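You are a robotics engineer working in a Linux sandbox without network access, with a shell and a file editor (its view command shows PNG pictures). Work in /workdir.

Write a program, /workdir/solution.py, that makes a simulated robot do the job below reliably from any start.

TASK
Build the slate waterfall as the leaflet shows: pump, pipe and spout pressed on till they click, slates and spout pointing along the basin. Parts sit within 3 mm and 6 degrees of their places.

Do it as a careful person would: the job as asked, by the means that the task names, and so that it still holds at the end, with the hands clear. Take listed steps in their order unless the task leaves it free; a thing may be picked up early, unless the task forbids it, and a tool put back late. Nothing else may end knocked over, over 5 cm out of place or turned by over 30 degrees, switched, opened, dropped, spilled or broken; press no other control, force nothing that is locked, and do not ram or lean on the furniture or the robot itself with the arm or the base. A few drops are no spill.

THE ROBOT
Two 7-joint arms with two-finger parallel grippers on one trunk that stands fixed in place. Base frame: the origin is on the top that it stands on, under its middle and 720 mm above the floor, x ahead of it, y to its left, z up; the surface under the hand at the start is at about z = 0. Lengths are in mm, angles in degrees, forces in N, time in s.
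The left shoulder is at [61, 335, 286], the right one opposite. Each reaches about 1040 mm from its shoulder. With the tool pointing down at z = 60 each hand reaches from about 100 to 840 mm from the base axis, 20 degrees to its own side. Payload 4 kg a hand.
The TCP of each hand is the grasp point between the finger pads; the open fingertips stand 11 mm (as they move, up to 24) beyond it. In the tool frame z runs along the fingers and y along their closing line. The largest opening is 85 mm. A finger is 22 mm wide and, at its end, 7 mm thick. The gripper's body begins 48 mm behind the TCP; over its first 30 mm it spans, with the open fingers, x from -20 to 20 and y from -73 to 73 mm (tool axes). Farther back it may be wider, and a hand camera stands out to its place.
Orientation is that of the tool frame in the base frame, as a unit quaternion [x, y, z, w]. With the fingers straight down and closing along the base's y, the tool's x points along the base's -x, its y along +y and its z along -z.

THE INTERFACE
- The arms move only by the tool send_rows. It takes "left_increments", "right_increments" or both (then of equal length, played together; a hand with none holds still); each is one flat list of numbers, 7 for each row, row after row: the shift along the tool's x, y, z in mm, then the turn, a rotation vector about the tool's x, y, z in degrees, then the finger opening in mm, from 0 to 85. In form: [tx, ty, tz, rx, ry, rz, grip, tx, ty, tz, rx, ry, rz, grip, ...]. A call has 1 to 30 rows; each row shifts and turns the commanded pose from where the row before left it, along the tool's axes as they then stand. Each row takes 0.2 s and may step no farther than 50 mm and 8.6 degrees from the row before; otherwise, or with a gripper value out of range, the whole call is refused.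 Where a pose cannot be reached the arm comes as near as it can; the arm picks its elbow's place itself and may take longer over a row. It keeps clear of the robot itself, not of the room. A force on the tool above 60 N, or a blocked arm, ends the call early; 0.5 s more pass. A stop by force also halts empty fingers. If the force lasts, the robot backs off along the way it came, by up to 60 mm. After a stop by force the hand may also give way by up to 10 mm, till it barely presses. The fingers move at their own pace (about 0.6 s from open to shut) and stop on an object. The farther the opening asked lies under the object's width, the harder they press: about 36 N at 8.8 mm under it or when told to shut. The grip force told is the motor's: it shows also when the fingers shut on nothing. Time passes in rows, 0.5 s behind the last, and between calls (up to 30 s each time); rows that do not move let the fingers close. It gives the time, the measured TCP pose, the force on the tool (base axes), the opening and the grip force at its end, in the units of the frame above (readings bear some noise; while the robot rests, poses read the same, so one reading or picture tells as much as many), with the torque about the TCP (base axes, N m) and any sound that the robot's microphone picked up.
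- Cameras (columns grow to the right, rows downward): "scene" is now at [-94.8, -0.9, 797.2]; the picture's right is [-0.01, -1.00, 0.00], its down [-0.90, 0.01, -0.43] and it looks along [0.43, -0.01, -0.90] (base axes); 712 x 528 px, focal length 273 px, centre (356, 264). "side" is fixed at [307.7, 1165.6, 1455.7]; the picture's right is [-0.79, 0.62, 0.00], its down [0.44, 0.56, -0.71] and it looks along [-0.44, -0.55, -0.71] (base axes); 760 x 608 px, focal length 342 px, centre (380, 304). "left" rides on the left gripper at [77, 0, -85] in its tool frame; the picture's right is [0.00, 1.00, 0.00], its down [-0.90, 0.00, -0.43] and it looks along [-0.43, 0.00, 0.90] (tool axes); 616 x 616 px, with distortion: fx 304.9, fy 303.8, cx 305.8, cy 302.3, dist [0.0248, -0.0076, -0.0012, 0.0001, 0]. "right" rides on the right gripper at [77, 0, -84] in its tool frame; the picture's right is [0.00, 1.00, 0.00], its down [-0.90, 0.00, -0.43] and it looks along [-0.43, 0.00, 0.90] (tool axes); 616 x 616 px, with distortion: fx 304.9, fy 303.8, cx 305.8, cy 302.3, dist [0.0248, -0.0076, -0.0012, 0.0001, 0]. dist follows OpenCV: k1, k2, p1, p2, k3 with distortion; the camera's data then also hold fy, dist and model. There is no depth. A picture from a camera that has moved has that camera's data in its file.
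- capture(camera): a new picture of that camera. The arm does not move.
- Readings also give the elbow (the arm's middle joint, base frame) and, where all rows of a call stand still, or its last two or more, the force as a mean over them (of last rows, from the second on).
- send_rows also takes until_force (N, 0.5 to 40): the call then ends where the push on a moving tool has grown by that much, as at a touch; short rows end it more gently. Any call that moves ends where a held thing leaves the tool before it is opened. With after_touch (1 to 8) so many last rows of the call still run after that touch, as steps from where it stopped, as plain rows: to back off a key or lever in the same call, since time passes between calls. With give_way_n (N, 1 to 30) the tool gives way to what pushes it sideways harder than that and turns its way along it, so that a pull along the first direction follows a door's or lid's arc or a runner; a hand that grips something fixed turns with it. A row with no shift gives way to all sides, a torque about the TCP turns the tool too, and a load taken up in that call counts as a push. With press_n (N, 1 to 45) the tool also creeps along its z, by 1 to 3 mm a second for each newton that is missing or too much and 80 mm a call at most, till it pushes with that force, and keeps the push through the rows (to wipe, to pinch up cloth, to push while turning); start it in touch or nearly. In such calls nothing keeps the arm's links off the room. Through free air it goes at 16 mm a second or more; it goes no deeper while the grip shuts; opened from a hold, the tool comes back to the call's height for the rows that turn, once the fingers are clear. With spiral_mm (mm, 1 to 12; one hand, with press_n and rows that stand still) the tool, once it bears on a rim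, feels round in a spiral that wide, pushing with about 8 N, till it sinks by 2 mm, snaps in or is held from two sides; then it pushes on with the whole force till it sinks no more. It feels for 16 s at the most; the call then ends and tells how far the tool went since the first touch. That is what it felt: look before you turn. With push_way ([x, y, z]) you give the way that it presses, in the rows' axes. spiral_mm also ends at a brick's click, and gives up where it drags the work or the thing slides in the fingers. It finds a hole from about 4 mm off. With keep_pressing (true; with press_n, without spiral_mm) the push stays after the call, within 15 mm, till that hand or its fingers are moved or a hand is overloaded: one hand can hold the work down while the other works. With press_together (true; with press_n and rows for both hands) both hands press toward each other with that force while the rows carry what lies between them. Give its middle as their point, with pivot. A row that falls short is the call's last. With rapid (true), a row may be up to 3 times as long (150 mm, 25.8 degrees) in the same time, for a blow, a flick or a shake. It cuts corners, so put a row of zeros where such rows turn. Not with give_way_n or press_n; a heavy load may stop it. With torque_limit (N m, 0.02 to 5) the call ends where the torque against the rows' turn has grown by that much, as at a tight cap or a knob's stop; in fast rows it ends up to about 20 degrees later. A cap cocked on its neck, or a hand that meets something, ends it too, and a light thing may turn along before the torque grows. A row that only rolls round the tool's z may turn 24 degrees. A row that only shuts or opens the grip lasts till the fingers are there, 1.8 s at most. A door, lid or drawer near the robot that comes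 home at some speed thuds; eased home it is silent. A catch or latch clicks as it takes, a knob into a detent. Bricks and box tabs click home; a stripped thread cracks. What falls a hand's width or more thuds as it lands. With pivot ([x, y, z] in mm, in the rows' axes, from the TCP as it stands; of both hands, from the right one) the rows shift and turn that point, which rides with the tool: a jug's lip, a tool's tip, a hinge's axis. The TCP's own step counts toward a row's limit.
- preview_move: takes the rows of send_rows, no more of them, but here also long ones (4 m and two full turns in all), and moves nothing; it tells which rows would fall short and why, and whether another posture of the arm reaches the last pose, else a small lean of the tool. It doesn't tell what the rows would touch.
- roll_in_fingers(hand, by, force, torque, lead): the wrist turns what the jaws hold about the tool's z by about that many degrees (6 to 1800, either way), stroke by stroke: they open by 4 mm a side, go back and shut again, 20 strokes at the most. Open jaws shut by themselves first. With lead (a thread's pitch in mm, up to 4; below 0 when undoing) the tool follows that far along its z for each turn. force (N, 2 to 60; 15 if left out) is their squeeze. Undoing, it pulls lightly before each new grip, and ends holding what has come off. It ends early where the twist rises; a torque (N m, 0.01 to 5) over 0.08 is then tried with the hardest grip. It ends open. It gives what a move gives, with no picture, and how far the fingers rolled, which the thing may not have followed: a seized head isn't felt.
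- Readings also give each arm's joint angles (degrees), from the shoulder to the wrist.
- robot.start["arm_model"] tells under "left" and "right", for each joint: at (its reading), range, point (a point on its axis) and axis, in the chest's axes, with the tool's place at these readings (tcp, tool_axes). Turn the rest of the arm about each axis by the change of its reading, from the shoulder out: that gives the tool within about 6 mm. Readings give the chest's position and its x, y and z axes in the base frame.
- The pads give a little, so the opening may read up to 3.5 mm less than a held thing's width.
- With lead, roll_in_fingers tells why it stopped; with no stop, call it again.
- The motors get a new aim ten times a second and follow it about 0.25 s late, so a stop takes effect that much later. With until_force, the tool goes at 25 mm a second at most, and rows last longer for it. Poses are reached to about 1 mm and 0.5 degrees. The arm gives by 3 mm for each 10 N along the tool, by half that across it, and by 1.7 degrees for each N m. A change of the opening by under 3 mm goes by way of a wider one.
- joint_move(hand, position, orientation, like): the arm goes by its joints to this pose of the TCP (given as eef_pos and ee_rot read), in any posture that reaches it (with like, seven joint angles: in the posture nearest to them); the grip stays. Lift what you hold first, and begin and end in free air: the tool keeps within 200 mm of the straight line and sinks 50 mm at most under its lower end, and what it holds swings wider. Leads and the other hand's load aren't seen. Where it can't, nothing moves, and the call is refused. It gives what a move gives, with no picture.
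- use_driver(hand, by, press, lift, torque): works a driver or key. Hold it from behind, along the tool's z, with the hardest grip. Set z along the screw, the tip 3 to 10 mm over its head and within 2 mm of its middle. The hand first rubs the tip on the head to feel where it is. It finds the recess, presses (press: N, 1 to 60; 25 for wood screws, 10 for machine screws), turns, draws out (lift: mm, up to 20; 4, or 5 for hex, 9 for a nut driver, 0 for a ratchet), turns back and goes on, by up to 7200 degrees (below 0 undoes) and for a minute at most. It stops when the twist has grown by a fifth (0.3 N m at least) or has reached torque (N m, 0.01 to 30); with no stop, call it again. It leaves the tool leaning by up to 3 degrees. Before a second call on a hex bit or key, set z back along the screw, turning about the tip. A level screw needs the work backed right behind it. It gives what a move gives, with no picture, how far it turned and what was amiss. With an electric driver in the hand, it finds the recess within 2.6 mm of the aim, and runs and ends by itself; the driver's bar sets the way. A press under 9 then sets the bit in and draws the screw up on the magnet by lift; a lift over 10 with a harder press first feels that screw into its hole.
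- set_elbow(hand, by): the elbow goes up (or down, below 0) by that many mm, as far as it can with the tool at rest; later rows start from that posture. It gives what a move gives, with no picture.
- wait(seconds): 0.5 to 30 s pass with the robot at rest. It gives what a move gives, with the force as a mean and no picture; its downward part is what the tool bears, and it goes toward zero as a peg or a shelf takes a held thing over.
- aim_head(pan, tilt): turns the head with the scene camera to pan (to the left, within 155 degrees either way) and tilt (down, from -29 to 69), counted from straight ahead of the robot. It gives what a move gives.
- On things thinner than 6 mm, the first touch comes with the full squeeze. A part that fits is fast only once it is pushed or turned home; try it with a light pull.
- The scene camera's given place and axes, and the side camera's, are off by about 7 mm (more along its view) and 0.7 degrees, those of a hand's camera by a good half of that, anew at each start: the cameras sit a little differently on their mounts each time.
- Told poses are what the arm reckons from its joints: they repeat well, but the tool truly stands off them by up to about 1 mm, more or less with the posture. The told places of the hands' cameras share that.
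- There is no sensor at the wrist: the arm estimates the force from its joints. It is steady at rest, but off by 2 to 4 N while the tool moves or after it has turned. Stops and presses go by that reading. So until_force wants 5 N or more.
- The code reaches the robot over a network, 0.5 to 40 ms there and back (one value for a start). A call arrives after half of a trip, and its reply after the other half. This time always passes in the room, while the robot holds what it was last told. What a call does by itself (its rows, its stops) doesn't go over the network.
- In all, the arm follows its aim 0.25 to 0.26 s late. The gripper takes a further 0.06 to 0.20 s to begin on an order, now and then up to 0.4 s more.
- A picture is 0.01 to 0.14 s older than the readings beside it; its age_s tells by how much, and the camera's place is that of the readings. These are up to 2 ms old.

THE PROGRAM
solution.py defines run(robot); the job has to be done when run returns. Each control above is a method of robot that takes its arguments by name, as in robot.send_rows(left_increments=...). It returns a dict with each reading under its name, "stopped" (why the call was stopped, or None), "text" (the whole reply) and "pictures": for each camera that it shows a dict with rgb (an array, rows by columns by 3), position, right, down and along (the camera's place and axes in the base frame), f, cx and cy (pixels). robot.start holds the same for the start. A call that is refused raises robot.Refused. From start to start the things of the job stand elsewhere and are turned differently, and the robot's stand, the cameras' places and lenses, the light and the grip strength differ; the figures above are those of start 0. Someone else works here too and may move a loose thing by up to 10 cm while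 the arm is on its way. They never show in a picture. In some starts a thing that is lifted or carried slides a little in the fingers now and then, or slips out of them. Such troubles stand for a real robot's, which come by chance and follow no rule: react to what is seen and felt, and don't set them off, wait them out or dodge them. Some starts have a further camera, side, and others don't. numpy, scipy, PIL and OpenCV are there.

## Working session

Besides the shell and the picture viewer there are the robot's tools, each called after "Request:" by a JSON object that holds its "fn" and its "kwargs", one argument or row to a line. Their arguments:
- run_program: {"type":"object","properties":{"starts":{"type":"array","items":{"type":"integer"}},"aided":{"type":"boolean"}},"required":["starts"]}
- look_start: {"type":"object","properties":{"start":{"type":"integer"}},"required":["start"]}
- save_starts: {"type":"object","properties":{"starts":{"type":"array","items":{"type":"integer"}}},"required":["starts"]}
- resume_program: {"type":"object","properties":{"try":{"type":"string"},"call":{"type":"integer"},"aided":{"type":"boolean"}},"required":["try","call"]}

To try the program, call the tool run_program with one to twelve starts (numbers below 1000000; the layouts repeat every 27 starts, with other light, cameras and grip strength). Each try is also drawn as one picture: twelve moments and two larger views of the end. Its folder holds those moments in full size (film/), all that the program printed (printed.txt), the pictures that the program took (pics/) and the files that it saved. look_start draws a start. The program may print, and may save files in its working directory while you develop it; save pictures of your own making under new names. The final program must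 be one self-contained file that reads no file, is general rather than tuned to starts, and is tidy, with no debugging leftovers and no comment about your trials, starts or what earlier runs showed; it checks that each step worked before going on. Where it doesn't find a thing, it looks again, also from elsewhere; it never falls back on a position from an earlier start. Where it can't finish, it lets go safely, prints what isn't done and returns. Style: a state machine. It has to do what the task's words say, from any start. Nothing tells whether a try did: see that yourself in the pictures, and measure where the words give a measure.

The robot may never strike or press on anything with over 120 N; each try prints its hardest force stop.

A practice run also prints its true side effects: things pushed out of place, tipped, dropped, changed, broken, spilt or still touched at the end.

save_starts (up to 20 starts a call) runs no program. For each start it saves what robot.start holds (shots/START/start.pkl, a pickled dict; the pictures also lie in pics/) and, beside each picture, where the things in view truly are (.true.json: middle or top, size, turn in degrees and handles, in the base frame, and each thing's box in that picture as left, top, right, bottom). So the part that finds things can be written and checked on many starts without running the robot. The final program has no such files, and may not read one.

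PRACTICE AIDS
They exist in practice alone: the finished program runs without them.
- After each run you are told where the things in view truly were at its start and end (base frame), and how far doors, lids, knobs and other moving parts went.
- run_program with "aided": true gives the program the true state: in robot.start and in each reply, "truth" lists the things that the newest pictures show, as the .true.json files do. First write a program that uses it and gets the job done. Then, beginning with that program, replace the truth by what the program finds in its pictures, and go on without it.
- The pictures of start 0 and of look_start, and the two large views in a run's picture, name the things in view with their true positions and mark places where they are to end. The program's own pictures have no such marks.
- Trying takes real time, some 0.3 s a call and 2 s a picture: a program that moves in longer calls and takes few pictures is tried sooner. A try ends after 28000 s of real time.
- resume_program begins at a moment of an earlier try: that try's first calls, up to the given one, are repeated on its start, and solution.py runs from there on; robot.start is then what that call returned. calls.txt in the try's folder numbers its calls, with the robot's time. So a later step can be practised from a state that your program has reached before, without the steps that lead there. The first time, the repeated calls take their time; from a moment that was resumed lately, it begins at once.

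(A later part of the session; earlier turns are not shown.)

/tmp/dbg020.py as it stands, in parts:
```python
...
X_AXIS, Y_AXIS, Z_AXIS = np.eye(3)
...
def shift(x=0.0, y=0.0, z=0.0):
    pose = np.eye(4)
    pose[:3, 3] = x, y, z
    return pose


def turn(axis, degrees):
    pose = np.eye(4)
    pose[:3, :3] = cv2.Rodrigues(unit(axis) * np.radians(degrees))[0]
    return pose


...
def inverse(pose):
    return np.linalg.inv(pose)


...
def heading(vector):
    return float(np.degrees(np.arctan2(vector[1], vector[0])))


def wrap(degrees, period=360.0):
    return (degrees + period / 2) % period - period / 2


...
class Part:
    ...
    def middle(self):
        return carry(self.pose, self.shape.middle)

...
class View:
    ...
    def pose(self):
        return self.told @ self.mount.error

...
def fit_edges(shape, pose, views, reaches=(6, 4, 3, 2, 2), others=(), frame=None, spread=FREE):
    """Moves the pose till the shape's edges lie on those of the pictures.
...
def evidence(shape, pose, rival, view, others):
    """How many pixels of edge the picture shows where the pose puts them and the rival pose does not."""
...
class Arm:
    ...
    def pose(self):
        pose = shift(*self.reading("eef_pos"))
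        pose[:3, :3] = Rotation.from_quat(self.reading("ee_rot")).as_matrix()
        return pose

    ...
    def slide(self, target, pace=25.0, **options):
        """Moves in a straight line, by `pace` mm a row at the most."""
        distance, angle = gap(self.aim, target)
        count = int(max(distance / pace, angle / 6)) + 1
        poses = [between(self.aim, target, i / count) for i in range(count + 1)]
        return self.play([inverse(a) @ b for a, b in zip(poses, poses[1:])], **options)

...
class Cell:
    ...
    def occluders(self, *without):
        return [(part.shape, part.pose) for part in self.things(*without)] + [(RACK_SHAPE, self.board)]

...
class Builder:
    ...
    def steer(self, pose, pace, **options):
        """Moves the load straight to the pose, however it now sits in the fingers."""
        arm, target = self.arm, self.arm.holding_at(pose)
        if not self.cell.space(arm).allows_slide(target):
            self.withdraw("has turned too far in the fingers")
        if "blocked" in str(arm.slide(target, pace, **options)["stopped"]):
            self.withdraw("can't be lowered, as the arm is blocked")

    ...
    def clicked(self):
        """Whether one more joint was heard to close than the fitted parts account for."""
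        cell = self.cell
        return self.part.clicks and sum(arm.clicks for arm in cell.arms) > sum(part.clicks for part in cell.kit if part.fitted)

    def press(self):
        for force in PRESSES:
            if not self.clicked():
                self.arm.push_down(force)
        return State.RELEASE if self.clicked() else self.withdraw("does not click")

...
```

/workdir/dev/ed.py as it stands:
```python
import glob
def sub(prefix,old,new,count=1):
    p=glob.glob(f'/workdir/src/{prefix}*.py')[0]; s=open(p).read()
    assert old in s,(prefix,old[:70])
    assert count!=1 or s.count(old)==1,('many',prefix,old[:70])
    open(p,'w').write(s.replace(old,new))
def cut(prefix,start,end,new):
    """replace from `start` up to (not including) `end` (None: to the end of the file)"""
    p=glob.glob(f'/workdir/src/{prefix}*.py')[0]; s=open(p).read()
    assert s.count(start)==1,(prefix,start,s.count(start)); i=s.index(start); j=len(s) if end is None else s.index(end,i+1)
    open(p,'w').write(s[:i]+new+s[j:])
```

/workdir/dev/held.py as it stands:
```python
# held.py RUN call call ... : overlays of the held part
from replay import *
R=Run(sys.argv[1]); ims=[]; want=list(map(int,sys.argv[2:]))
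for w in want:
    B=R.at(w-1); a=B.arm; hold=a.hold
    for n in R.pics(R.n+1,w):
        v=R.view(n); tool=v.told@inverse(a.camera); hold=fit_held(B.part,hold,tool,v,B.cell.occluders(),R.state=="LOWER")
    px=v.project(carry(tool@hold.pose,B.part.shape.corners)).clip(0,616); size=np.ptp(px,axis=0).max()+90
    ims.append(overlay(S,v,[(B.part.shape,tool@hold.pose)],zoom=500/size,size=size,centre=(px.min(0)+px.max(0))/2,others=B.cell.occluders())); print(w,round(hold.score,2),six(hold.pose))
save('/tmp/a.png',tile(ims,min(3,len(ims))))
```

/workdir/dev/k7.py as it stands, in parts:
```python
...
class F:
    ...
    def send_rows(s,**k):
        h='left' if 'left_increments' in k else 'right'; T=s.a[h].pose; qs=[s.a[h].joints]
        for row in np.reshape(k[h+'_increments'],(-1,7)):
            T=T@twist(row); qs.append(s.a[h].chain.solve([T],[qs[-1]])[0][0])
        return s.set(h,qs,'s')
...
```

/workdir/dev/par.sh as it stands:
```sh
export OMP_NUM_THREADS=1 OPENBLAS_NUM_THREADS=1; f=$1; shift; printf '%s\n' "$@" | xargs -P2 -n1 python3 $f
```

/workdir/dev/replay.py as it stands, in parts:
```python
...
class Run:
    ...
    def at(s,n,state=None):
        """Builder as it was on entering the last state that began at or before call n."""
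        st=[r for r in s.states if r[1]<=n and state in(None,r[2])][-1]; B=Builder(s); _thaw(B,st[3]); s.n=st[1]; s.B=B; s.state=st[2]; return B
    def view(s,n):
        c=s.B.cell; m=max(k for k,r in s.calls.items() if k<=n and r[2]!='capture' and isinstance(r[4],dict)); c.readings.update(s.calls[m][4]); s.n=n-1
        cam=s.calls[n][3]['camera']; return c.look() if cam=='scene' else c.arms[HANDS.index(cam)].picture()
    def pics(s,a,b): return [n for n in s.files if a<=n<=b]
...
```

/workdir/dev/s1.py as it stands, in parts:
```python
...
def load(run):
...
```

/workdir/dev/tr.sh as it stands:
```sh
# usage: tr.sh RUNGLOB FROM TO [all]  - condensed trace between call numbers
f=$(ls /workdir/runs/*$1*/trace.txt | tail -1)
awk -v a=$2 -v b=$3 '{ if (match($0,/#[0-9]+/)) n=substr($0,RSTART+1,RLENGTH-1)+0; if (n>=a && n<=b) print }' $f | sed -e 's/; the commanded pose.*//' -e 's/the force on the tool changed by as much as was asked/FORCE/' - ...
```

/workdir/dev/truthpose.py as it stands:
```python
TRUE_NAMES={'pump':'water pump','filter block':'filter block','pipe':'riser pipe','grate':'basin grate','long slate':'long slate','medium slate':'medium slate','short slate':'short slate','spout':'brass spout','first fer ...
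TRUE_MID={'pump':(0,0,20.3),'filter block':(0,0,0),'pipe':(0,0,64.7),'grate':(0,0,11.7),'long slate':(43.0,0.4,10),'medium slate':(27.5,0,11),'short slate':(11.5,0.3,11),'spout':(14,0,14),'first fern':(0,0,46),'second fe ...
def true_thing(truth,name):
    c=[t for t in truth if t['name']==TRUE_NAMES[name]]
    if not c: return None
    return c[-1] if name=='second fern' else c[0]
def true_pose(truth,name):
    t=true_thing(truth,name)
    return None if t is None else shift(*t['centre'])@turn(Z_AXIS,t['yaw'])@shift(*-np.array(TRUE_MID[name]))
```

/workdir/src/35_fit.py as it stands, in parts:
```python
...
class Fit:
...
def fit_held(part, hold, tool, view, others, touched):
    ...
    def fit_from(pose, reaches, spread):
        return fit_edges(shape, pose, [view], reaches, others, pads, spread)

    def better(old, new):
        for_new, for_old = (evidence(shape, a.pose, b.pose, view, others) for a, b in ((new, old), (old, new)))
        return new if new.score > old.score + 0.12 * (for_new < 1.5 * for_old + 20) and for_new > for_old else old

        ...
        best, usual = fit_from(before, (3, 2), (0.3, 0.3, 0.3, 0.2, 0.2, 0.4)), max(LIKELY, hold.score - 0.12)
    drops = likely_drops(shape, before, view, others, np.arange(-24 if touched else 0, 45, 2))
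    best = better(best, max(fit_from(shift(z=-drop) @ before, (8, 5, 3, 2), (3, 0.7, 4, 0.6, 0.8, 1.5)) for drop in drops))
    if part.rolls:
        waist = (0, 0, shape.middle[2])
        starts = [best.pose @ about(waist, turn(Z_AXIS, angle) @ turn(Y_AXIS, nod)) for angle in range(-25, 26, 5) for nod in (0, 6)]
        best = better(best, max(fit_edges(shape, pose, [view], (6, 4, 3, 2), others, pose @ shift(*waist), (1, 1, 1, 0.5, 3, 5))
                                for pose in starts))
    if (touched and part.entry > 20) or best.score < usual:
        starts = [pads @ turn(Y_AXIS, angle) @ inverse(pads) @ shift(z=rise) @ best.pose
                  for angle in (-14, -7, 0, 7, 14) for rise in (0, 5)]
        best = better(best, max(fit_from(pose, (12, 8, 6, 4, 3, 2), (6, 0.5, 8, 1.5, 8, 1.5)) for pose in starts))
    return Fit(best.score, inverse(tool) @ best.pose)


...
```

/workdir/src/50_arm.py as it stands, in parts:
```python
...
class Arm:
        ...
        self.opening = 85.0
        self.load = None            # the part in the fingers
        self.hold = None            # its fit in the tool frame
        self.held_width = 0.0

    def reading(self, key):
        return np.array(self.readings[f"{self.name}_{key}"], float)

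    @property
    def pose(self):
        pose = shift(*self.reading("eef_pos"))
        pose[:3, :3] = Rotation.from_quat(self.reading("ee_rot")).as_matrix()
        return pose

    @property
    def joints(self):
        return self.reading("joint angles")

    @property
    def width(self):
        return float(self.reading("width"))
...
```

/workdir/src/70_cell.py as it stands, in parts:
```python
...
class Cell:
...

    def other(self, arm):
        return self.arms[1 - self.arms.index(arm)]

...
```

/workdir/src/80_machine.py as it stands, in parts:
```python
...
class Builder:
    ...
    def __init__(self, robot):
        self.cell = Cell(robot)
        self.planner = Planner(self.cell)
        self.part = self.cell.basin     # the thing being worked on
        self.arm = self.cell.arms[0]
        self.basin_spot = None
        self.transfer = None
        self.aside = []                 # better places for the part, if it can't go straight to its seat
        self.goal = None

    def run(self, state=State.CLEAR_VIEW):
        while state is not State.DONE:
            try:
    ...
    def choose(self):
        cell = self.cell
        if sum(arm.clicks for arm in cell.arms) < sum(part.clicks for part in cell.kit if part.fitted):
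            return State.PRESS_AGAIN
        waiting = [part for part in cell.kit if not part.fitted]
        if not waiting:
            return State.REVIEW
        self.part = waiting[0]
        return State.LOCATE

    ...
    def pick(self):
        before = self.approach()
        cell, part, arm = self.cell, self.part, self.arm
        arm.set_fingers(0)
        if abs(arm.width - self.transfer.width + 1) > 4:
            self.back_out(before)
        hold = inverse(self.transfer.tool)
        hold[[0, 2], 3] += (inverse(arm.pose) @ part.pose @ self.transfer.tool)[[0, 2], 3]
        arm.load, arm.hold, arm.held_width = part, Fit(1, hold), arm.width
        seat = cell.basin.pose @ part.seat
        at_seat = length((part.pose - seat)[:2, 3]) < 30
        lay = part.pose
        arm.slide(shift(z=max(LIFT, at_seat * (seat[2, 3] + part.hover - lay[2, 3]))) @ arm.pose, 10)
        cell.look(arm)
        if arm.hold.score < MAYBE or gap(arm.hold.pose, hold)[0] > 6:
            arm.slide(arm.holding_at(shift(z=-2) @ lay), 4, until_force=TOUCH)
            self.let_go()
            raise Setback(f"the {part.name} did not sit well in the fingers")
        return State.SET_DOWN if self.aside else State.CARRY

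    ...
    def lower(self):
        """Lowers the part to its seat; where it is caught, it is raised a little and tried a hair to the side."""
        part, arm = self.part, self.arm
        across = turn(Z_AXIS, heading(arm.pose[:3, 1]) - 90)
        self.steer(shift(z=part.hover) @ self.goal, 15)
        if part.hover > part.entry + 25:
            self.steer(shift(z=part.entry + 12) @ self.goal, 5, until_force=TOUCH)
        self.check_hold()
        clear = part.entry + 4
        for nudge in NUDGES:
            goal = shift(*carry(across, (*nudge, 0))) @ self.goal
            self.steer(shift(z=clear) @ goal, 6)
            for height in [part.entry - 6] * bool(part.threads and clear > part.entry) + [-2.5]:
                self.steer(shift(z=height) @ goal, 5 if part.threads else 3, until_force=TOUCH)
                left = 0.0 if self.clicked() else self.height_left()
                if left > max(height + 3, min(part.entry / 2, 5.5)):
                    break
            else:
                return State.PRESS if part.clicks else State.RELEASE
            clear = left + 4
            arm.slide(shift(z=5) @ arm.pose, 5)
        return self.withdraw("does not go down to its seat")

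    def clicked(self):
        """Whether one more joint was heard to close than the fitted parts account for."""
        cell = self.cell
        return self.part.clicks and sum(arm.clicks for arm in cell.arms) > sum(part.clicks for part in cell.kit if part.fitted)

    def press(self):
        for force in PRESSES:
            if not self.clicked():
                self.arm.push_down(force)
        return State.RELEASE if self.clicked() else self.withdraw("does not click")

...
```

```bash
cd /workdir/dev; grep -l PRESS_AGAIN ../runs/*/trace.txt; grep -h -B1 -A3 "^PRESS pipe" ../runs/020_start84/trace.txt | cut -c1-150; grep -H "pop" ../runs/0[12]*/trace.txt | cut -c1-170 | head -20; python3 held.py 020_start84 410 413 415; cat hreg.py
```

```text
../runs/015_start56/trace.txt
    #213 send_ r {'until_force': 12.0} -> [364.7, 163.7, 153.9] F[-1.5, -1.1, 2.2] w13.9  ['heard: snap']
PRESS pipe #213 t=477 cpu=101 real=887
RELEASE pipe #213 t=477 cpu=101 real=887
    #214 send_ r  -> [364.7, 163.6, 153.8] F[-1.7, 1.1, 0.5] w23.1  
    #215 send_ r  -> [359.0, 154.4, 214.1] F[-1.4, 1.8, -0.7] w23.1  
../runs/015_start56/trace.txt:    #89 send_ r  -> [364.9, 159.6, 51.8] F[-0.6, 0.6, -0.5] w43.2  ['heard: pop']
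../runs/015_start65/trace.txt:    #398 send_ r  -> [364.3, 160.1, 236.8] F[-0.3, -0.2, -2.9] w22.4  ['heard: pop']
../runs/020_start84/trace.txt:    #443 send_ l  -> [363.7, 167.2, 237.6] F[-0.4, 0.1, -0.5] w22.1  ['heard: pop, pop']
../runs/020_start84/trace.txt:    #458 send_ l  -> [364.1, 168.1, 211.8] F[-0.2, 0.4, -2.4] w21.4  ['heard: pop']
../runs/020_start84/trace.txt:    #476 joint l  -> [364.0, 167.4, 200.2] F[-0.9, 1.1, -1.9] w21.4  ['heard: pop']
../runs/020_start84/trace.txt:    #492 joint l  -> [364.7, 167.4, 200.0] F[1.1, 1.2, -1.3] w21.4  ['heard: pop']
../runs/020_start84/trace.txt:    #508 joint l  -> [365.5, 166.5, 200.3] F[-1.2, -0.3, -1.3] w21.4  ['heard: pop']
410 0.25 [-0.3, 13.8, 35.4, -127.1, 127.4, 0.0]
413 0.72 [4.0, 0.5, 28.6, 52.1, -156.4, -1.8]
415 0.78 [4.0, 0.5, 28.6, 52.1, -156.4, -1.8]
# hreg.py RUN : re-run the in-hand fits of a run and compare with the truth
from replay import *
exec(open('/workdir/dev/truthpose.py').read())
for name in sys.argv[1:]:
    R=Run(name); hold=None; out=[]; cnt=0; t0=time.time(); errs=[]; scores={}
    for k,st in enumerate(R.states):
        end=R.states[k+1][1] if k+1<len(R.states) else max(R.calls)
        if st[2] not in('CARRY','SET_DOWN','AIM','LOWER','PRESS'): continue
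        B=R.at(st[1],st[2]); a=B.arm
        if a.load is None: continue
        if R.states[k-1][2]=='PICK': hold=a.hold; last=st[1]
        for n in R.pics(st[1]+1,end):
            v=R.view(n); tool=v.told@inverse(a.camera); old=hold
            touched=any(isinstance(R.calls[m][4],dict) and (R.calls[m][4].get('stopped') or 'press_n' in R.calls[m][3]) for m in range(last+1,n)); last=n
            hold=fit_held(a.load,hold,tool,v,B.cell.occluders(),st[2]=="LOWER" and n!=R.pics(st[1]+1,end)[0]); cnt+=1
            T=[t for t in R.calls[n][4].get('truth',[]) if t['name']==TRUE_NAMES[a.load.name] and 'centre' in t]
            pose=tool@hold.pose; c=carry(pose,TRUE_MID[a.load.name]); e=None
            if T:
                t=min(T,key=lambda t:length(c-t['centre'])); e=np.r_[c-t['centre'],min(abs(tilt(pose)-t.get('tilt',0)),abs(180-tilt(pose)-t.get('tilt',0)))]; errs.append(e)
            mv=hold.pose@inverse(old.pose); scores.setdefault(a.load.name.split()[-1],[]).append(hold.score)
            if hold.score<0.36 or (e is not None and (length(e[:3])>3.5 or e[3]>3)):
                out.append(f'  {name[-2:]} {st[2]} {a.load.name} #{n} {"T" if touched else ""} {hold.score:.2f} mv {six(mv)} err {None if e is None else e.round(1).tolist()}'.replace(', ',','))
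    print(name,cnt,f'{time.time()-t0:.0f}s rms',np.sqrt(np.mean(np.square(errs),axis=0)).round(2) if errs else '',' '.join(f'{k[:3]}{min(v):.2f}' for k,v in scores.items()));  print('\n'.join(out[:9])) if out else 0
```

View /tmp/a.png

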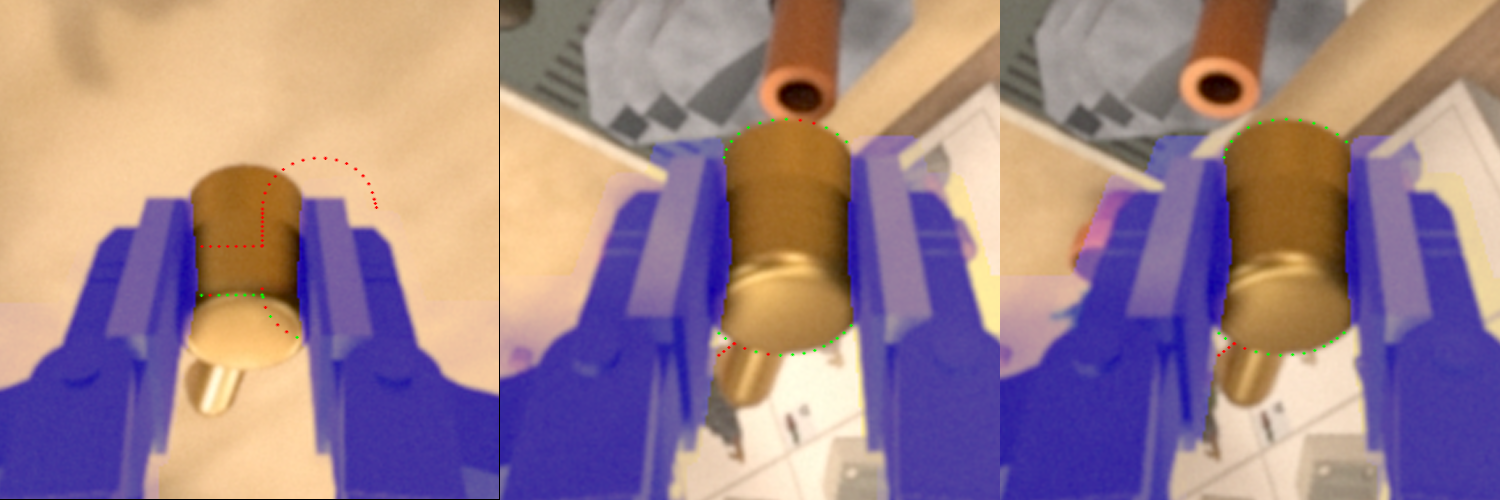

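```bash
cd /workdir/dev; sed -n 1,119p ../src/35_fit.py
```

```text
# ---------------------------------------------------------------- fitting shapes to pictures

@dataclass
class Matches:
    """Edge points of a shape in one picture, each with the picture's edge nearest to it."""
    local: np.ndarray           # the points in the camera's frame
    slope: np.ndarray           # pixels that a point moves across its edge for each mm along the camera's axes
    offset: np.ndarray          # pixels from the point to the picture's edge
    quality: np.ndarray
    weight: np.ndarray

    def trust(self, tolerance):
        return self.weight * self.quality * np.clip(1 - (self.offset / tolerance) ** 2, 0, 1) ** 2

    def jacobian(self, frame):
        """Change of the points' places with a small twist of the shape in a frame (given in the camera's)."""
        slope, points = self.slope @ frame[:3, :3], carry(inverse(frame), self.local)
        return np.c_[slope, np.radians(np.cross(points, slope))]


@dataclass(order=True)
class Fit:
    score: float                # the share of the expected edges that the pictures show
    pose: np.ndarray = field(compare=False)


MAYBE, LIKELY, SURE = 0.25, 0.42, 0.56  # scores of fits
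FREE, LEVEL, STANDING = (30,) * 6, (30, 30, 30, 0.01, 0.01, 30), (40, 40, 0.01, 0.01, 0.01, 20)


def match_edges(shape, pose, view, reach, others=()):
    """Looks for the shape's edges within `reach` pixels of where the pose puts them."""
    relative = inverse(view.pose) @ pose
    index, outline = shape.seen_from(inverse(relative)[:3, 3])
    local = carry(relative, shape.points[index])
    colours = shape.colours[shape.solid_of[index]]
    keep = view.shows(view.pixels(local)) & (local[:, 2] > 25) & shape.sharp[index]
    for other, other_pose in others:
        into = inverse(other_pose) @ view.pose
        keep[keep] = ~other.hides(carry(into, local[keep]), into[:3, 3], 0.7)
    if keep.sum() < 3:
        return None
    index, outline, local, colours = index[keep], outline[keep], local[keep], colours[keep]
    pixels = view.pixels(local)
    motion = np.stack([view.pixels(local + 0.1 * axis) - pixels for axis in np.eye(3)], axis=-1) / 0.1
    along = np.einsum("nij,nj->ni", motion, shape.tangents[index] @ relative[:3, :3].T)
    across = unit(along[:, ::-1] * [1, -1])
    across *= np.sign(np.einsum("ni,nij,nj->n", across, motion, shape.outward[index] @ relative[:3, :3].T))[:, None]

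    steps = np.arange(-reach - 3, reach + 3.1, 0.5)
    spots = pixels[:, None] + steps[:, None] * across[:, None]
    profile = np.mean([sample(view.rgb, spots + side * unit(along)[:, None]) for side in (-1.2, 0, 1.2)], axis=0)
    change = ndimage.gaussian_filter1d(profile, 1.4, axis=1, order=1) * 2
    steep = length(change)
    contrast = length(change / (ndimage.uniform_filter1d(profile, 7, axis=1) + 20))
    quality = contrast ** 2 / (contrast ** 2 + 0.05 ** 2)
    share = np.zeros_like(steep)
    for colour in set(colours):
        share[colours == colour] = sample(view.share(colour), spots[colours == colour]) / 255
    inside, outside = np.roll(share, 4, axis=1), np.roll(share, -5, axis=1)
    own = np.clip(2.5 * np.maximum(inside, np.roll(share, 6, axis=1)), 0, 1)
    quality *= 1 - (1 - own) * np.where(colours == "pipe", 0.4, 0.65)[:, None]     # copper mirrors other colours
    merit = quality * np.sqrt(contrast) * (1 - 0.6 * outside * outline[:, None]) * np.exp(-(steps / reach) ** 2)
    merit *= (steep >= np.roll(steep, 1, axis=1)) & (steep > np.roll(steep, -1, axis=1)) & (np.abs(steps) <= reach)
    rows, best = np.arange(len(index)), merit.argmax(axis=1)
    before, peak, after = (steep[rows, best + k] for k in (-1, 0, 1))
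    offset = steps[best] + 0.25 * np.clip((after - before) / np.maximum(2 * peak - before - after, 1e-6), -1, 1)
    return Matches(local, np.einsum("ni,nij->nj", across, motion), offset, quality[rows, best] * (merit[rows, best] > 0),
                   shape.spans[index] * length(along))


def fit_edges(shape, pose, views, reaches=(6, 4, 3, 2, 2), others=(), frame=None, spread=FREE):
    """Moves the pose till the shape's edges lie on those of the pictures.

    It is held to the given pose by `spread`: mm along and degrees about the frame's axes.
    """
    frame = shift(*carry(pose, shape.middle)) if frame is None else frame
    expected = pose
    for reach in (*reaches, None):
        found = [(view, match_edges(shape, pose, view, reach or 2, others)) for view in views]
        found = [(view, matches) for view, matches in found if matches is not None]
        if reach is None or not found:
            extent = sum(matches.weight.sum() for _, matches in found)
            return Fit(float(sum(matches.trust(2.5).sum() for _, matches in found) / max(extent, 60)), pose)
        jacobian = np.vstack([matches.jacobian(inverse(view.pose) @ frame) for view, matches in found])
        offset = np.concatenate([matches.offset for _, matches in found])
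        weight = np.concatenate([matches.weight * matches.quality for _, matches in found])
        drift = inverse(frame) @ pose @ inverse(expected) @ frame
        step = robust_step(jacobian, offset, weight, reach, spread, np.r_[drift[:3, 3], turn_vector(drift)])
        pose = frame @ twist(step) @ inverse(frame) @ pose


def robust_step(jacobian, offset, weight, reach, spread, drift):
    """The step that best explains the offsets, with stray ones left out, and with a little swelling of all edges allowed."""
    jacobian, stiffness = np.c_[jacobian, np.ones(len(offset))], np.diag(np.r_[spread, 0.5] ** -2.0)
    step, pull = np.zeros(7), stiffness @ np.r_[drift, 0]
    for scale in np.geomspace(reach, max(0.5, reach / 5), 5):
        trust = 0.015 * weight / (1 + ((offset - jacobian @ step) / scale) ** 2) ** 1.5
        step = np.linalg.solve(jacobian.T * trust @ jacobian + stiffness, jacobian.T @ (trust * offset) - pull)
    return step[:6]


def evidence(shape, pose, rival, view, others):
    """How many pixels of edge the picture shows where the pose puts them and the rival pose does not."""
    matches = match_edges(shape, pose, view, 2, others)
    if matches is None:
        return 0.0
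    apart = carry(inverse(view.pose) @ rival @ inverse(pose) @ view.pose, matches.local) - matches.local
    return matches.trust(2.5)[np.abs(np.sum(matches.slope * apart, axis=1)) > 2.5].sum()


def likely_drops(shape, pose, view, others, drops):
    """The two drops below the pose at which the picture shows the shape's edges best."""
    found = [match_edges(shape, shift(z=-drop) @ pose, view, 4, others) for drop in drops]
    merit = np.array([-np.inf if matches is None else np.sum(matches.trust(5) - 0.3 * matches.weight) for matches in found])
    peaks = merit == ndimage.maximum_filter(merit, 3)
    return drops[peaks][np.argsort(-merit[peaks])[:2]]
```

```bash
cd /workdir/dev; grep -n "def make_spout" -A22 ../src/25_parts.py; grep -n "rolls" ../src/*.py; grep -n "def grips_round\|def .*grips" -A16 ../src/25_parts.py | head -70
```

```text
175:def make_spout():
176-    shape = Shape([(lathe((11, 0), (11, 26), (9, 28)), "brass"), (rod((0, 0, 20.3), (28, 0, 20.3), 4.1), "brass"),
177-                   (rod((26.4, 0, 21.8), (36.2, 0, 12.8), 4.1), "brass")], spacing=1.5)
178-    flats = np.arange(11.25, 360, 22.5)
179-    holds = (grips((0, 0, 16), 22, (11, 5), flats[[0, 7, 8, 15]], fitting_lean=60)
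180-             + grips((0, 0, 16), 22, (8,), flats[[1, 6, 9, 14]], fitting_lean=60, most_lean=60, sideways=(-4, 4))
181-             + grips((0, 0, 16), 22, (7, 0), flats, 1.5, most_lean=60, sideways=(-6, 0, 6))
182-             + grips((27, 0, 20), 8, (7, 4), (0, 180), 3, most_lean=60) + grips((14, 0, 15), 50, (1,), (-90, 90), 2))
183-    return Part("spout", shape, [((-11, -11, 0), (11, 11, 28)), ((11, -4, 10), (39, 4, 25))],
184-                shift(PIPE_X, PIPE_Y, PIPE_TOP - 12), 12, holds, sides=(Y_AXIS, -Y_AXIS), clicks=True, rolls=True)
185-
186-
187-def make_fern(name, hole):
188-    fronds = np.vstack([ring(radius, z, sides=8) for radius, z in ((8, 50), (16, 72), (7, 91))])
189-    shape = Shape([(lathe((12.3, 0), (16.2, 25.5)), "pot"), (lathe((19.4, 25.5), (19.4, 40)), "pot"), (fronds, "leaf")],
190-                  marks=[ring(17, 40)], sharp=lambda x, y, z: z < 41)
191-    boxes = [((-size, -size, low), (size, size, high)) for size, low, high in ((14, 0, 25), (18, 25, 40), (14, 40, 78), (6, 78, 91))]
192-    holds = grips((0, 0, 33), 39, (7, 4), fitting_lean=70, most_lean=120) + grips((0, 0, 5), 29, (7, 3), cost=2, sideways=(-6, 0, 6))
193-    return Part(name, shape, boxes, shift(*hole, 27), 26, holds, spins(24), (unit((1, 0, -0.28)),))
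194-
195-
196-def make_kit():
197-    """The parts in the order of the leaflet."""
../src/25_parts.py:23:    rolls: bool = False         # whether it has a heading, but is round where the fingers hold it
../src/25_parts.py:184:                shift(PIPE_X, PIPE_Y, PIPE_TOP - 12), 12, holds, sides=(Y_AXIS, -Y_AXIS), clicks=True, rolls=True)
../src/35_fit.py:139:    if part.rolls:
54:    def possible_grips(self):
55-        """The grips that leave the part itself clear of the hand, the cheapest first."""
56-        boxes = Boxes([(np.eye(4), *box) for box in self.boxes])
57-        return sorted((grip for grip in self.grips if boxes.clearance(*placed_balls([grip.tool], hand_balls(grip.width + 10))) > 0),
58-                      key=lambda grip: grip.cost)
59-
60-    @cached_property
61-    def box_corners(self):
62-        return np.vstack([block(*np.ravel(box, "F")) for box in self.boxes])
63-
64-    def lying_at(self, pose):
65-        """The same part as if it were elsewhere."""
66-        double = copy(self)
67-        double.pose, double.failed_grasps = pose, []
68-        return double
69-
70-    def obstacles(self):
--
101:def grips(point, width, depths, headings=(0,), cost=0.0, fitting_lean=-1, most_lean=170, sideways=(0,)):
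102-    """Grips that lean about their closing line, with the fingertips beyond the point by one of the depths."""
103-    return [Grip(shift(*point) @ turn(Z_AXIS, angle) @ turn(Y_AXIS, lean) @ TOOL_DOWN @ shift(side, 0, depth - fingertip(width)),
104-                 width, cost + min((lean / 30) ** 2, 2 + abs(lean) / 50) + 1.5 * rank + abs(side) / 4, abs(lean) <= fitting_lean)
105-            for angle in headings for lean in range(-most_lean, most_lean + 1, 10) for rank, depth in enumerate(depths)
106-            for side in sideways]
107-
108-
109-PIPE_X, PIPE_Y = -55.0, 18.0
110-FLOOR, LEDGE, RIM, PLINTH, PIPE_TOP = 8.0, 48.0, 56.0, 71.0, 165.0
111-POT_HOLES = ((-58.0, -40.0), (62.0, -40.0))
112-
113-
114-def make_basin():
115-    walls = [((-98, 66.5, 0), (98, 73, RIM)), ((-98, -73, 0), (98, -66.5, RIM)), ((96.5, -68, 0), (103, 68, RIM)),
116-             ((-103, -68, 0), (-96.5, 68, RIM)), ((-97, -67, 0), (97, 67, FLOOR - 0.2))]
117-    ledges = [((-103, 61, 0), (103, 73, LEDGE)), ((-103, -73, 0), (103, -61, LEDGE)),
```

```bash
cd /workdir/dev; cat > roll.py <<'E'
# roll.py RUN... : evidence for the true roll and for +-22.5 deg in each picture of the held spout
from replay import *
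exec(open('/workdir/dev/truthpose.py').read())
for name in sys.argv[1:]:
    R=Run(name)
    for k,st in enumerate(R.states):
        end=R.states[k+1][1] if k+1<len(R.states) else max(R.calls)
        if st[2] not in('CARRY','SET_DOWN','AIM'): continue
        B=R.at(st[1],st[2]); a=B.arm
        if a.load is None or a.load.name!='spout': continue
        for n in R.pics(st[1]+(R.states[k-1][2]!='PICK'),end)[:2]:
            v=R.view(n); tool=v.told@inverse(a.camera); sh=a.load.shape; oth=B.cell.occluders(); pose=tool@a.hold.pose
            T=[t for t in R.calls[n][4].get('truth',[]) if 'spout' in t['name']]
            if not T or T[0]['tilt']>30: continue
            err=wrap(heading(pose[:3,0])-T[0]['yaw']); w=(0,0,sh.middle[2])
            fs=[fit_edges(sh,p,[v],(6,4,3,2),oth,p@shift(*w),(1,1,1,.5,3,3)) for p in (pose@turn(Z_AXIS,an-err) for an in (0,-22.5,22.5))]
            print(name,n,f'err {err:.0f} true {fs[0].score:.2f} |',' | '.join(f'{f.score:.2f} false {evidence(sh,f.pose,fs[0].pose,v,oth):.0f} true {evidence(sh,fs[0].pose,f.pose,v,oth):.0f}' for f in fs[1:]))
        if name.endswith('84') and st[1]>450: break
E
bash par.sh roll.py $(ls ../runs | grep ^020)
```

```text
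020_start109 364 err 0 true 0.72 | 0.81 false 6 true 42 | 0.55 false 5 true 40
020_start109 367 err 1 true 0.81 | 0.74 false 6 true 64 | 0.48 false 3 true 64
020_start109 369 err 1 true 0.81 | 0.78 false 5 true 63 | 0.55 false 9 true 63
020_start103 296 err 1 true 0.82 | 0.48 false 13 true 88 | 0.72 false 3 true 89
020_start103 299 err 0 true 0.80 | 0.47 false 19 true 94 | 0.68 false 3 true 97
020_start103 301 err 0 true 0.80 | 0.43 false 12 true 96 | 0.63 false 3 true 97
020_start110 335 err -0 true 0.83 | 0.53 false 13 true 81 | 0.82 false 7 true 82
020_start110 338 err -1 true 0.75 | 0.38 false 11 true 95 | 0.57 false 3 true 97
020_start110 340 err -0 true 0.70 | 0.35 false 7 true 87 | 0.56 false 3 true 88
020_start118 385 err -1 true 0.77 | 0.55 false 22 true 91 | 0.42 false 31 true 87
020_start118 387 err -1 true 0.87 | 0.53 false 11 true 108 | 0.40 false 22 true 104
020_start118 403 err -0 true 0.79 | 0.47 false 3 true 81 | 0.77 false 6 true 81
020_start118 406 err -0 true 0.74 | 0.43 false 11 true 85 | 0.63 false 4 true 86
020_start118 408 err -0 true 0.77 | 0.43 false 11 true 91 | 0.65 false 3 true 92
020_start120 310 err -0 true 0.54 | 0.34 false 13 true 65 | 0.24 false 17 true 70
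020_start120 312 err 0 true 0.58 | 0.34 false 13 true 73 | 0.26 false 22 true 75
020_start120 328 err -0 true 0.87 | 0.49 false 11 true 95 | 0.80 false 7 true 96
020_start120 419 err -1 true 0.78 | 0.39 false 11 true 113 | 0.42 false 18 true 114
020_start120 438 err 0 true 0.87 | 0.51 false 10 true 89 | 0.85 false 10 true 89
020_start120 441 err -0 true 0.80 | 0.43 false 13 true 91 | 0.65 false 4 true 93
020_start120 443 err -0 true 0.76 | 0.43 false 11 true 84 | 0.65 false 4 true 86
020_start130 298 err 0 true 0.79 | 0.50 false 12 true 80 | 0.71 false 2 true 80
020_start130 301 err -0 true 0.86 | 0.45 false 9 true 95 | 0.66 false 3 true 103
020_start130 303 err -0 true 0.79 | 0.41 false 8 true 92 | 0.62 false 4 true 94
020_start253 364 err -0 true 0.76 | 0.50 false 17 true 88 | 0.38 false 24 true 85
020_start253 366 err -0 true 0.89 | 0.54 false 8 true 104 | 0.42 false 20 true 101
020_start253 382 err 0 true 0.87 | 0.49 false 7 true 91 | 0.78 false 5 true 90
020_start253 385 err -1 true 0.79 | 0.49 false 17 true 84 | 0.72 false 6 true 85
020_start253 387 err -0 true 0.77 | 0.42 false 14 true 85 | 0.62 false 3 true 87
020_start84 392 err 1 true 0.48 | 0.34 false 35 true 65 | 0.34 false 17 true 71
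020_start84 394 err 1 true 0.83 | 0.52 false 32 true 117 | 0.60 false 32 true 104
020_start84 410 err -23 true 0.59 | 0.69 false 3 true 28 | 0.44 false 4 true 28
020_start84 413 err -23 true 0.64 | 0.71 false 1 true 35 | 0.48 false 9 true 31
020_start84 415 err -23 true 0.69 | 0.79 false 2 true 32 | 0.49 false 2 true 32
020_start84 444 err -1 true 0.79 | 0.40 false 20 true 128 | 0.36 false 30 true 130
020_start84 446 err -0 true 0.69 | 0.38 false 31 true 107 | 0.32 false 29 true 109
020_start84 448 err -0 true 0.71 | 0.38 false 24 true 114 | 0.34 false 31 true 116
020_start89 391 err 0 true 0.79 | 0.41 false 8 true 119 | 0.36 false 26 true 119
020_start89 394 err 0 true 0.71 | 0.43 false 31 true 114 | 0.34 false 24 true 114
020_start89 396 err 0 true 0.76 | 0.44 false 25 true 116 | 0.34 false 25 true 131
020_start90 406 err 2 true 0.60 | 0.38 false 26 true 26 | 0.56 false 0 true 31
020_start90 408 err 2 true 0.59 | 0.35 false 42 true 31 | 0.52 false 1 true 31
020_start90 410 err 2 true 0.60 | 0.32 false 30 true 30 | 0.47 false 0 true 30
020_start93 289 err 0 true 0.56 | 0.41 false 13 true 64 | 0.32 false 21 true 64
020_start93 292 err -0 true 0.50 | 0.35 false 13 true 65 | 0.29 false 21 true 65
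020_start93 294 err -0 true 0.58 | 0.39 false 16 true 76 | 0.30 false 25 true 77
020_start99 361 err -0 true 0.83 | 0.51 false 10 true 89 | 0.78 false 5 true 89
020_start99 364 err -0 true 0.80 | 0.49 false 16 true 94 | 0.70 false 3 true 96
020_start99 366 err -0 true 0.75 | 0.44 false 9 true 87 | 0.65 false 2 true 88
```

```bash
cd /workdir/dev; bash tr.sh 015_start56 84 102 all | cut -c1-160 | grep -v "pic\|joint"; python3 - <<'E'
from replay import *
import glob
for d in sorted(glob.glob('/workdir/runs/020_*'))+sorted(glob.glob('/workdir/runs/016_*')):
    R=Run(d.split('/')[-1])
    for n,r in R.calls.items():
        if isinstance(r[4],dict) and r[2] in('capture','aim_head') and 'heard' in r[4].get('text',''): print(d[-12:],n,[l for l in r[4]['text'].splitlines() if 'heard' in l])
print(R.calls[max(R.files)][4]['text'][:300])
E
cat > /workdir/solution.py <<'E'
import numpy as np
from scipy.spatial.transform import Rotation
def show(tag,r): print(tag,r['left_eef_pos'],r['left_force'],r['left_wrist_torque'],[l for l in r['text'].splitlines() if 'heard' in l],r['stopped'])
def run(robot):
    r=robot.start; up=Rotation.from_quat(r['left_ee_rot']).as_matrix()[2]
    for i in range(8):
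        r=robot.send_rows(left_increments=[*(up*0.5).tolist(),0,0,0,0]*4); show(i,r)
E
```

```text
  held 0.79 moved [-0.0,-0.0,-0.0,0.0,0.0,-0.0]
#85 s r  -> [364.6,159.0,63.8] F[-0.3,-0.6,0.3] w34.1  
#86 s r UF12 -> [365.0,159.6,51.7] F[-1.4,1.8,3.5] w34.1  
  held 0.72 moved [-0.0,-0.0,-0.0,0.0,-0.0,-0.0]
  left 0.2
PRESS pump #87 t=235
#88 s r {'press_n': 25.0} -> [365.0,159.8,51.4] F[-4.7,-5.3,23.9] w34.1  ['heard: snap']
RELEASE pump #88 t=236
#89 s r  -> [364.9,159.6,51.8] F[-0.6,0.6,-0.5] w43.2  ['heard: pop']
#90 s r  -> [364.3,143.6,77.4] F[0.2,0.0,-1.1] w43.2  
VERIFY pump #90 t=240
  basin True [346.9,109.7,10.4] yaw -89.9 tilt 0.0
  in place pump True [0.2,-0.0,0.4,-0.1,-0.0,0.1]
CHOOSE pump #94 t=246
PRESS_AGAIN pump #94 t=246
#95 s r  -> [366.5,208.9,161.4] F[-0.1,2.0,-1.3] w0.0  
#97 s r UF12 -> [364.9,164.8,83.4] F[0.7,-0.1,1.5] w0.0  
#98 s r {'press_n': 38.0} -> [365.3,165.1,82.3] F[-5.0,-8.2,27.8] w0.0  ['heard: snap']
#99 s r  -> [364.2,163.7,96.1] F[0.0,-0.2,0.5] w0.0  
CHOOSE pump #99 t=254
LOCATE filter block #99 t=254
taken
```

Request:
{"fn": "resume_program", "kwargs": {
  "try": "020_start84",
  "call": 442
}}

```text
start 84: the program ran to its end; ended at 913 s after 8 calls; force stops 0; side effects: wf spout is still touched; picture: runs/021_start84/film.png
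truly, at the start (base frame, mm): filter block middle [209.0, 419.0, 27.0], turned -54.0 degrees; basin grate middle [402.0, 345.0, 22.0], turned -90.0 degrees; long slate middle [263.0, -205.0, 20.0], turned -90.0 degrees; medium slate middle [347.0, -188.0, 21.0], turned -90.0 degrees; short slate middle [430.0, -203.0, 21.0], turned 62.0 degrees; potted button fern middle [340.0, -287.0, 56.0], turned -102.0 degrees; potted button fern middle [429.0, -76.0, 56.0], turned -101.0 degrees; water pump middle [179.0, 308.0, 25.0], turned -16.0 degrees; riser pipe middle [272.0, 415.0, 75.0], turned -90.0 degrees; brass spout middle [385.0, -427.0, 14.0], turned 9.0 degrees; slate waterfall board middle [347.0, 25.0, 16.0], turned -90.0 degrees; waterfall basin middle [347.0, 110.0, 38.0], turned -90.0 degrees; slate waterfall leaflet middle [601.0, -117.0, 133.0], turned -91.0 degrees; wooden shirt tray middle [565.0, -25.0, 609.0], turned -90.0 degrees; folded yellow t-shirt middle [566.0, -25.0, 616.0], turned -91.0 degrees; yellow t-shirt middle [610.0, 279.0, 32.0], its own corners (two of the hem, then the upper outer ends) [[531.0, 275.0, 1.0], [603.0, 283.0, 1.0], [659.0, 181.0, 1.0], [555.0, 356.0, 1.0]], the middle of its top edge [694.0, 257.0, 5.0], 20% lying open
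truly, at the end (base frame, mm): filter block middle [365.0, 122.0, 35.0], turned -90.0 degrees; basin grate middle [348.0, 109.0, 70.0], turned -90.0 degrees; long slate middle [365.0, 121.0, 91.0], turned -90.0 degrees; medium slate middle [365.0, 138.0, 112.0], turned -90.0 degrees; short slate middle [365.0, 152.0, 134.0], turned -90.0 degrees; potted button fern middle [340.0, -287.0, 56.0], turned -102.0 degrees; potted button fern middle [429.0, -76.0, 56.0], turned -101.0 degrees; water pump middle [365.0, 165.0, 38.0], turned 90.0 degrees; riser pipe middle [365.0, 165.0, 111.0], turned -157.0 degrees; brass spout middle [371.0, 152.0, 193.0], turned -67.0 degrees; waterfall basin middle [347.0, 110.0, 38.0], turned -90.0 degrees; slate waterfall board middle [347.0, 25.0, 16.0], turned -90.0 degrees; plant guide card middle [-76.0, -781.0, 109.0], turned -158.0 degrees; yellow t-shirt middle [610.0, 279.0, 32.0], its own corners (two of the hem, then the upper outer ends) [[531.0, 275.0, 1.0], [603.0, 283.0, 1.0], [659.0, 181.0, 1.0], [555.0, 356.0, 1.0]], the middle of its top edge [694.0, 257.0, 5.0], 20% lying open; crumpled paper towel middle [-58.0, -876.0, 129.0], turned -168.0 degrees; clip jar middle [-40.0, -868.0, 123.0], turned 88.0 degrees
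truly, parts that move: dial turns from 0 (shut) to 355 (open) degrees: 0 at the start, 0 to 0 on the way, 0 at the end; saucers drawer slides from 0 (shut) to 270 (open) mm: 0 at the start, 0 to 0 on the way, 0 at the end
0 [363.6, 166.8, 192.5] [1.1, -0.9, -5.3] [0.07, -0.03, 0.05] [] None
1 [364.6, 166.3, 196.2] [0.4, -0.4, -0.8] [0.19, 0.07, -0.04] ['heard: pop'] None
2 [364.3, 166.3, 198.6] [0.1, -0.1, -0.1] [0.08, 0.03, 0.15] [] None
3 [364.5, 166.2, 200.7] [-0.3, -0.1, -0.6] [0.01, -0.02, -0.08] [] None
4 [364.5, 166.1, 202.5] [0.1, -0.7, -0.3] [0.11, 0.12, 0.01] [] None
5 [364.2, 166.2, 205.1] [0.3, -0.4, -0.4] [0.03, -0.03, 0.05] [] None
6 [364.2, 166.2, 207.0] [-0.2, -0.3, -0.2] [0.04, 0.1, 0.08] [] None
7 [364.3, 166.2, 208.5] [-0.2, -0.6, -0.6] [0.19, -0.08, -0.1] [] None
```

```bash
cd /workdir/dev; python3 - <<'E'
from ed import *
cut('35','''    if part.rolls:
        waist''','''    if (touched and part.entry''','''    if part.rolls:
        for rolled in [best.pose @ turn(Z_AXIS, angle) for angle in (-FACET, FACET)]:
            best = better(best, fit_from(rolled, (4, 3, 2), (0.5, 0.5, 0.5, 0.5, 0.5, 1)))
''')
sub('25',"    flats = np.arange(11.25, 360, 22.5)\n","    flats = np.arange(FACET / 2, 360, FACET)\n")
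sub('25',"POT_HOLES = ((-58.0, -40.0), (62.0, -40.0))\n","POT_HOLES = ((-58.0, -40.0), (62.0, -40.0))\nFACET = 22.5                    # the angle from one flat of the spout's body to the next\n")
sub('80','''        self.goal = None

''','''        self.goal = None
        self.clicks_before = 0          # the joints that were shut when the part began to go down

''')
sub('80',"        if sum(arm.clicks for arm in cell.arms) < sum(part.clicks for part in cell.kit if part.fitted):","        if cell.clicks < sum(part.clicks for part in cell.kit if part.fitted):")
cut('80','''    def clicked(self):''','''    def press(self):''','''    def clicked(self):
        return self.part.clicks and self.cell.clicks > self.clicks_before

''')
sub('80','''        across = turn(Z_AXIS, heading(arm.pose[:3, 1]) - 90)
        self.steer(shift(z=part.hover) @ self.goal, 15)
''','''        across = turn(Z_AXIS, heading(arm.pose[:3, 1]) - 90)
        self.steer(shift(z=part.hover) @ self.goal, 15)
        self.clicks_before = self.cell.clicks
''')
sub('70','''    def other(self, arm):''','''    @property
    def clicks(self):
        return sum(arm.clicks for arm in self.arms)

    def other(self, arm):''')
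sub('80','''        lay = part.pose
''','''        lay = part.pose
        if at_seat and part.clicks:     # a quick pull would open the joint below it too
            arm.slide(shift(z=8) @ arm.pose, 0.4)
''')
E
sed -n 130,146p ../src/35_fit.py; cd ..; python3 dev/build.py resume 020_start84 444 CARRY stop "p.name=='first fern'"; cat dev/build.py
```

```text
        return new if new.score > old.score + 0.12 * (for_new < 1.5 * for_old + 20) and for_new > for_old else old

    shape, pads, before = part.shape, tool @ shift(z=12), tool @ hold.pose
    if hold.score == 1:
        best, usual = fit_from(before, (9, 6, 4, 3, 2), (1.5, 1.5, 1.5, 0.7, 0.7, 2)), LIKELY
    else:
        best, usual = fit_from(before, (3, 2), (0.3, 0.3, 0.3, 0.2, 0.2, 0.4)), max(LIKELY, hold.score - 0.12)
    drops = likely_drops(shape, before, view, others, np.arange(-24 if touched else 0, 45, 2))
    best = better(best, max(fit_from(shift(z=-drop) @ before, (8, 5, 3, 2), (3, 0.7, 4, 0.6, 0.8, 1.5)) for drop in drops))
    if part.rolls:
        for rolled in [best.pose @ turn(Z_AXIS, angle) for angle in (-FACET, FACET)]:
            best = better(best, fit_from(rolled, (4, 3, 2), (0.5, 0.5, 0.5, 0.5, 0.5, 1)))
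    if (touched and part.entry > 20) or best.score < usual:
        starts = [pads @ turn(Y_AXIS, angle) @ inverse(pads) @ shift(z=rise) @ best.pose
                  for angle in (-14, -7, 0, 7, 14) for rise in (0, 5)]
        best = better(best, max(fit_from(pose, (12, 8, 6, 4, 3, 2), (6, 0.5, 8, 1.5, 8, 1.5)) for pose in starts))
    return Fit(best.score, inverse(tool) @ best.pose)
resume (444, 'CARRY')
# usage: build.py [resume RUN CALL [STATE]] [stop EXPR]
import sys,glob,pickle
src=''.join(open(f).read() for f in sorted(glob.glob('/workdir/src/*.py')))+open('/workdir/dev/tail.py').read()
a=sys.argv[1:]
def records(run):
    f=open(glob.glob(f'/workdir/runs/*{run}*/log.pkl')[0],'rb')
    while True:
        try: yield pickle.load(f)
        except EOFError: return
if 'resume' in a:
    i=a.index('resume'); R=list(records(a[i+1])); st=[r for r in R if r[0]=='state' and r[1]==int(a[i+2]) and (len(a)<i+4 or not a[i+3].isupper() or r[2]==a[i+3])][0]
    src+=f'_RESUME={pickle.dumps((R[0][1],st[2],st[3]))!r}\n'; print('resume',st[1:3])
if 'stop' in a: src+=f"_STOP=lambda B,st,p: {a[a.index('stop')+1]}\n"
open('/workdir/solution.py','w').write(src); compile(src,'s','exec')
```

Request:
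{"fn": "resume_program", "kwargs": {
  "try": "020_start84",
  "call": 444,
  "aided": true
}}

```text
start 84: the program ran to its end; ended at 935 s after 20 calls; force stops 0; side effects: none; picture: runs/022_start84/film.png
truly, at the start (base frame, mm): filter block middle [209.0, 419.0, 27.0], turned -54.0 degrees; basin grate middle [402.0, 345.0, 22.0], turned -90.0 degrees; long slate middle [263.0, -205.0, 20.0], turned -90.0 degrees; medium slate middle [347.0, -188.0, 21.0], turned -90.0 degrees; short slate middle [430.0, -203.0, 21.0], turned 62.0 degrees; potted button fern middle [340.0, -287.0, 56.0], turned -102.0 degrees; potted button fern middle [429.0, -76.0, 56.0], turned -101.0 degrees; water pump middle [179.0, 308.0, 25.0], turned -16.0 degrees; riser pipe middle [272.0, 415.0, 75.0], turned -90.0 degrees; brass spout middle [385.0, -427.0, 14.0], turned 9.0 degrees; slate waterfall board middle [347.0, 25.0, 16.0], turned -90.0 degrees; waterfall basin middle [347.0, 110.0, 38.0], turned -90.0 degrees; slate waterfall leaflet middle [601.0, -117.0, 133.0], turned -91.0 degrees; wooden shirt tray middle [565.0, -25.0, 609.0], turned -90.0 degrees; folded yellow t-shirt middle [566.0, -25.0, 616.0], turned -91.0 degrees; yellow t-shirt middle [610.0, 279.0, 32.0], its own corners (two of the hem, then the upper outer ends) [[531.0, 275.0, 1.0], [603.0, 283.0, 1.0], [659.0, 181.0, 1.0], [555.0, 356.0, 1.0]], the middle of its top edge [694.0, 257.0, 5.0], 20% lying open
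truly, at the end (base frame, mm): basin grate middle [348.0, 109.0, 70.0], turned -90.0 degrees; long slate middle [365.0, 121.0, 91.0], turned -90.0 degrees; medium slate middle [365.0, 138.0, 112.0], turned -90.0 degrees; short slate middle [365.0, 152.0, 134.0], turned -90.0 degrees; potted button fern middle [340.0, -287.0, 56.0], turned -102.0 degrees; potted button fern middle [429.0, -76.0, 56.0], turned -101.0 degrees; riser pipe middle [365.0, 165.0, 111.0], turned -157.0 degrees; brass spout middle [365.0, 151.0, 177.0], turned -90.0 degrees; plant guide card middle [-76.0, -781.0, 109.0], turned -158.0 degrees; crumpled paper towel middle [-58.0, -876.0, 129.0], turned -168.0 degrees; clip jar middle [-40.0, -868.0, 123.0], turned 88.0 degrees; paper napkin middle [-95.0, -808.0, 40.0], its own corners [[-15.0, -719.0, 40.0], [-185.0, -727.0, 40.0], [-176.0, -897.0, 40.0], [-6.0, -888.0, 40.0]], 100% lying open; kitchen scale middle [270.0, 670.0, 169.0], turned -90.0 degrees; plastic beaker middle [-221.0, -844.0, 81.0], turned 180.0 degrees; saucers drawer middle [205.0, 759.0, 15.0], slid to 0.0 (shut 0.0, open 270.0); plastic beaker middle [221.0, -834.0, 81.0], turned 180.0 degrees
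truly, parts that move: dial turns from 0 (shut) to 355 (open) degrees: 0 at the start, 0 to 0 on the way, 0 at the end; saucers drawer slides from 0 (shut) to 270 (open) mm: 0 at the start, 0 to 0 on the way, 0 at the end
#17 PRESS_AGAIN: the spout does not click again
#18 PRESS_AGAIN: the spout does not click again
#20 Not done: first fern, second fern.
#20 t=934 pics=6 cpu=5 real=54
```

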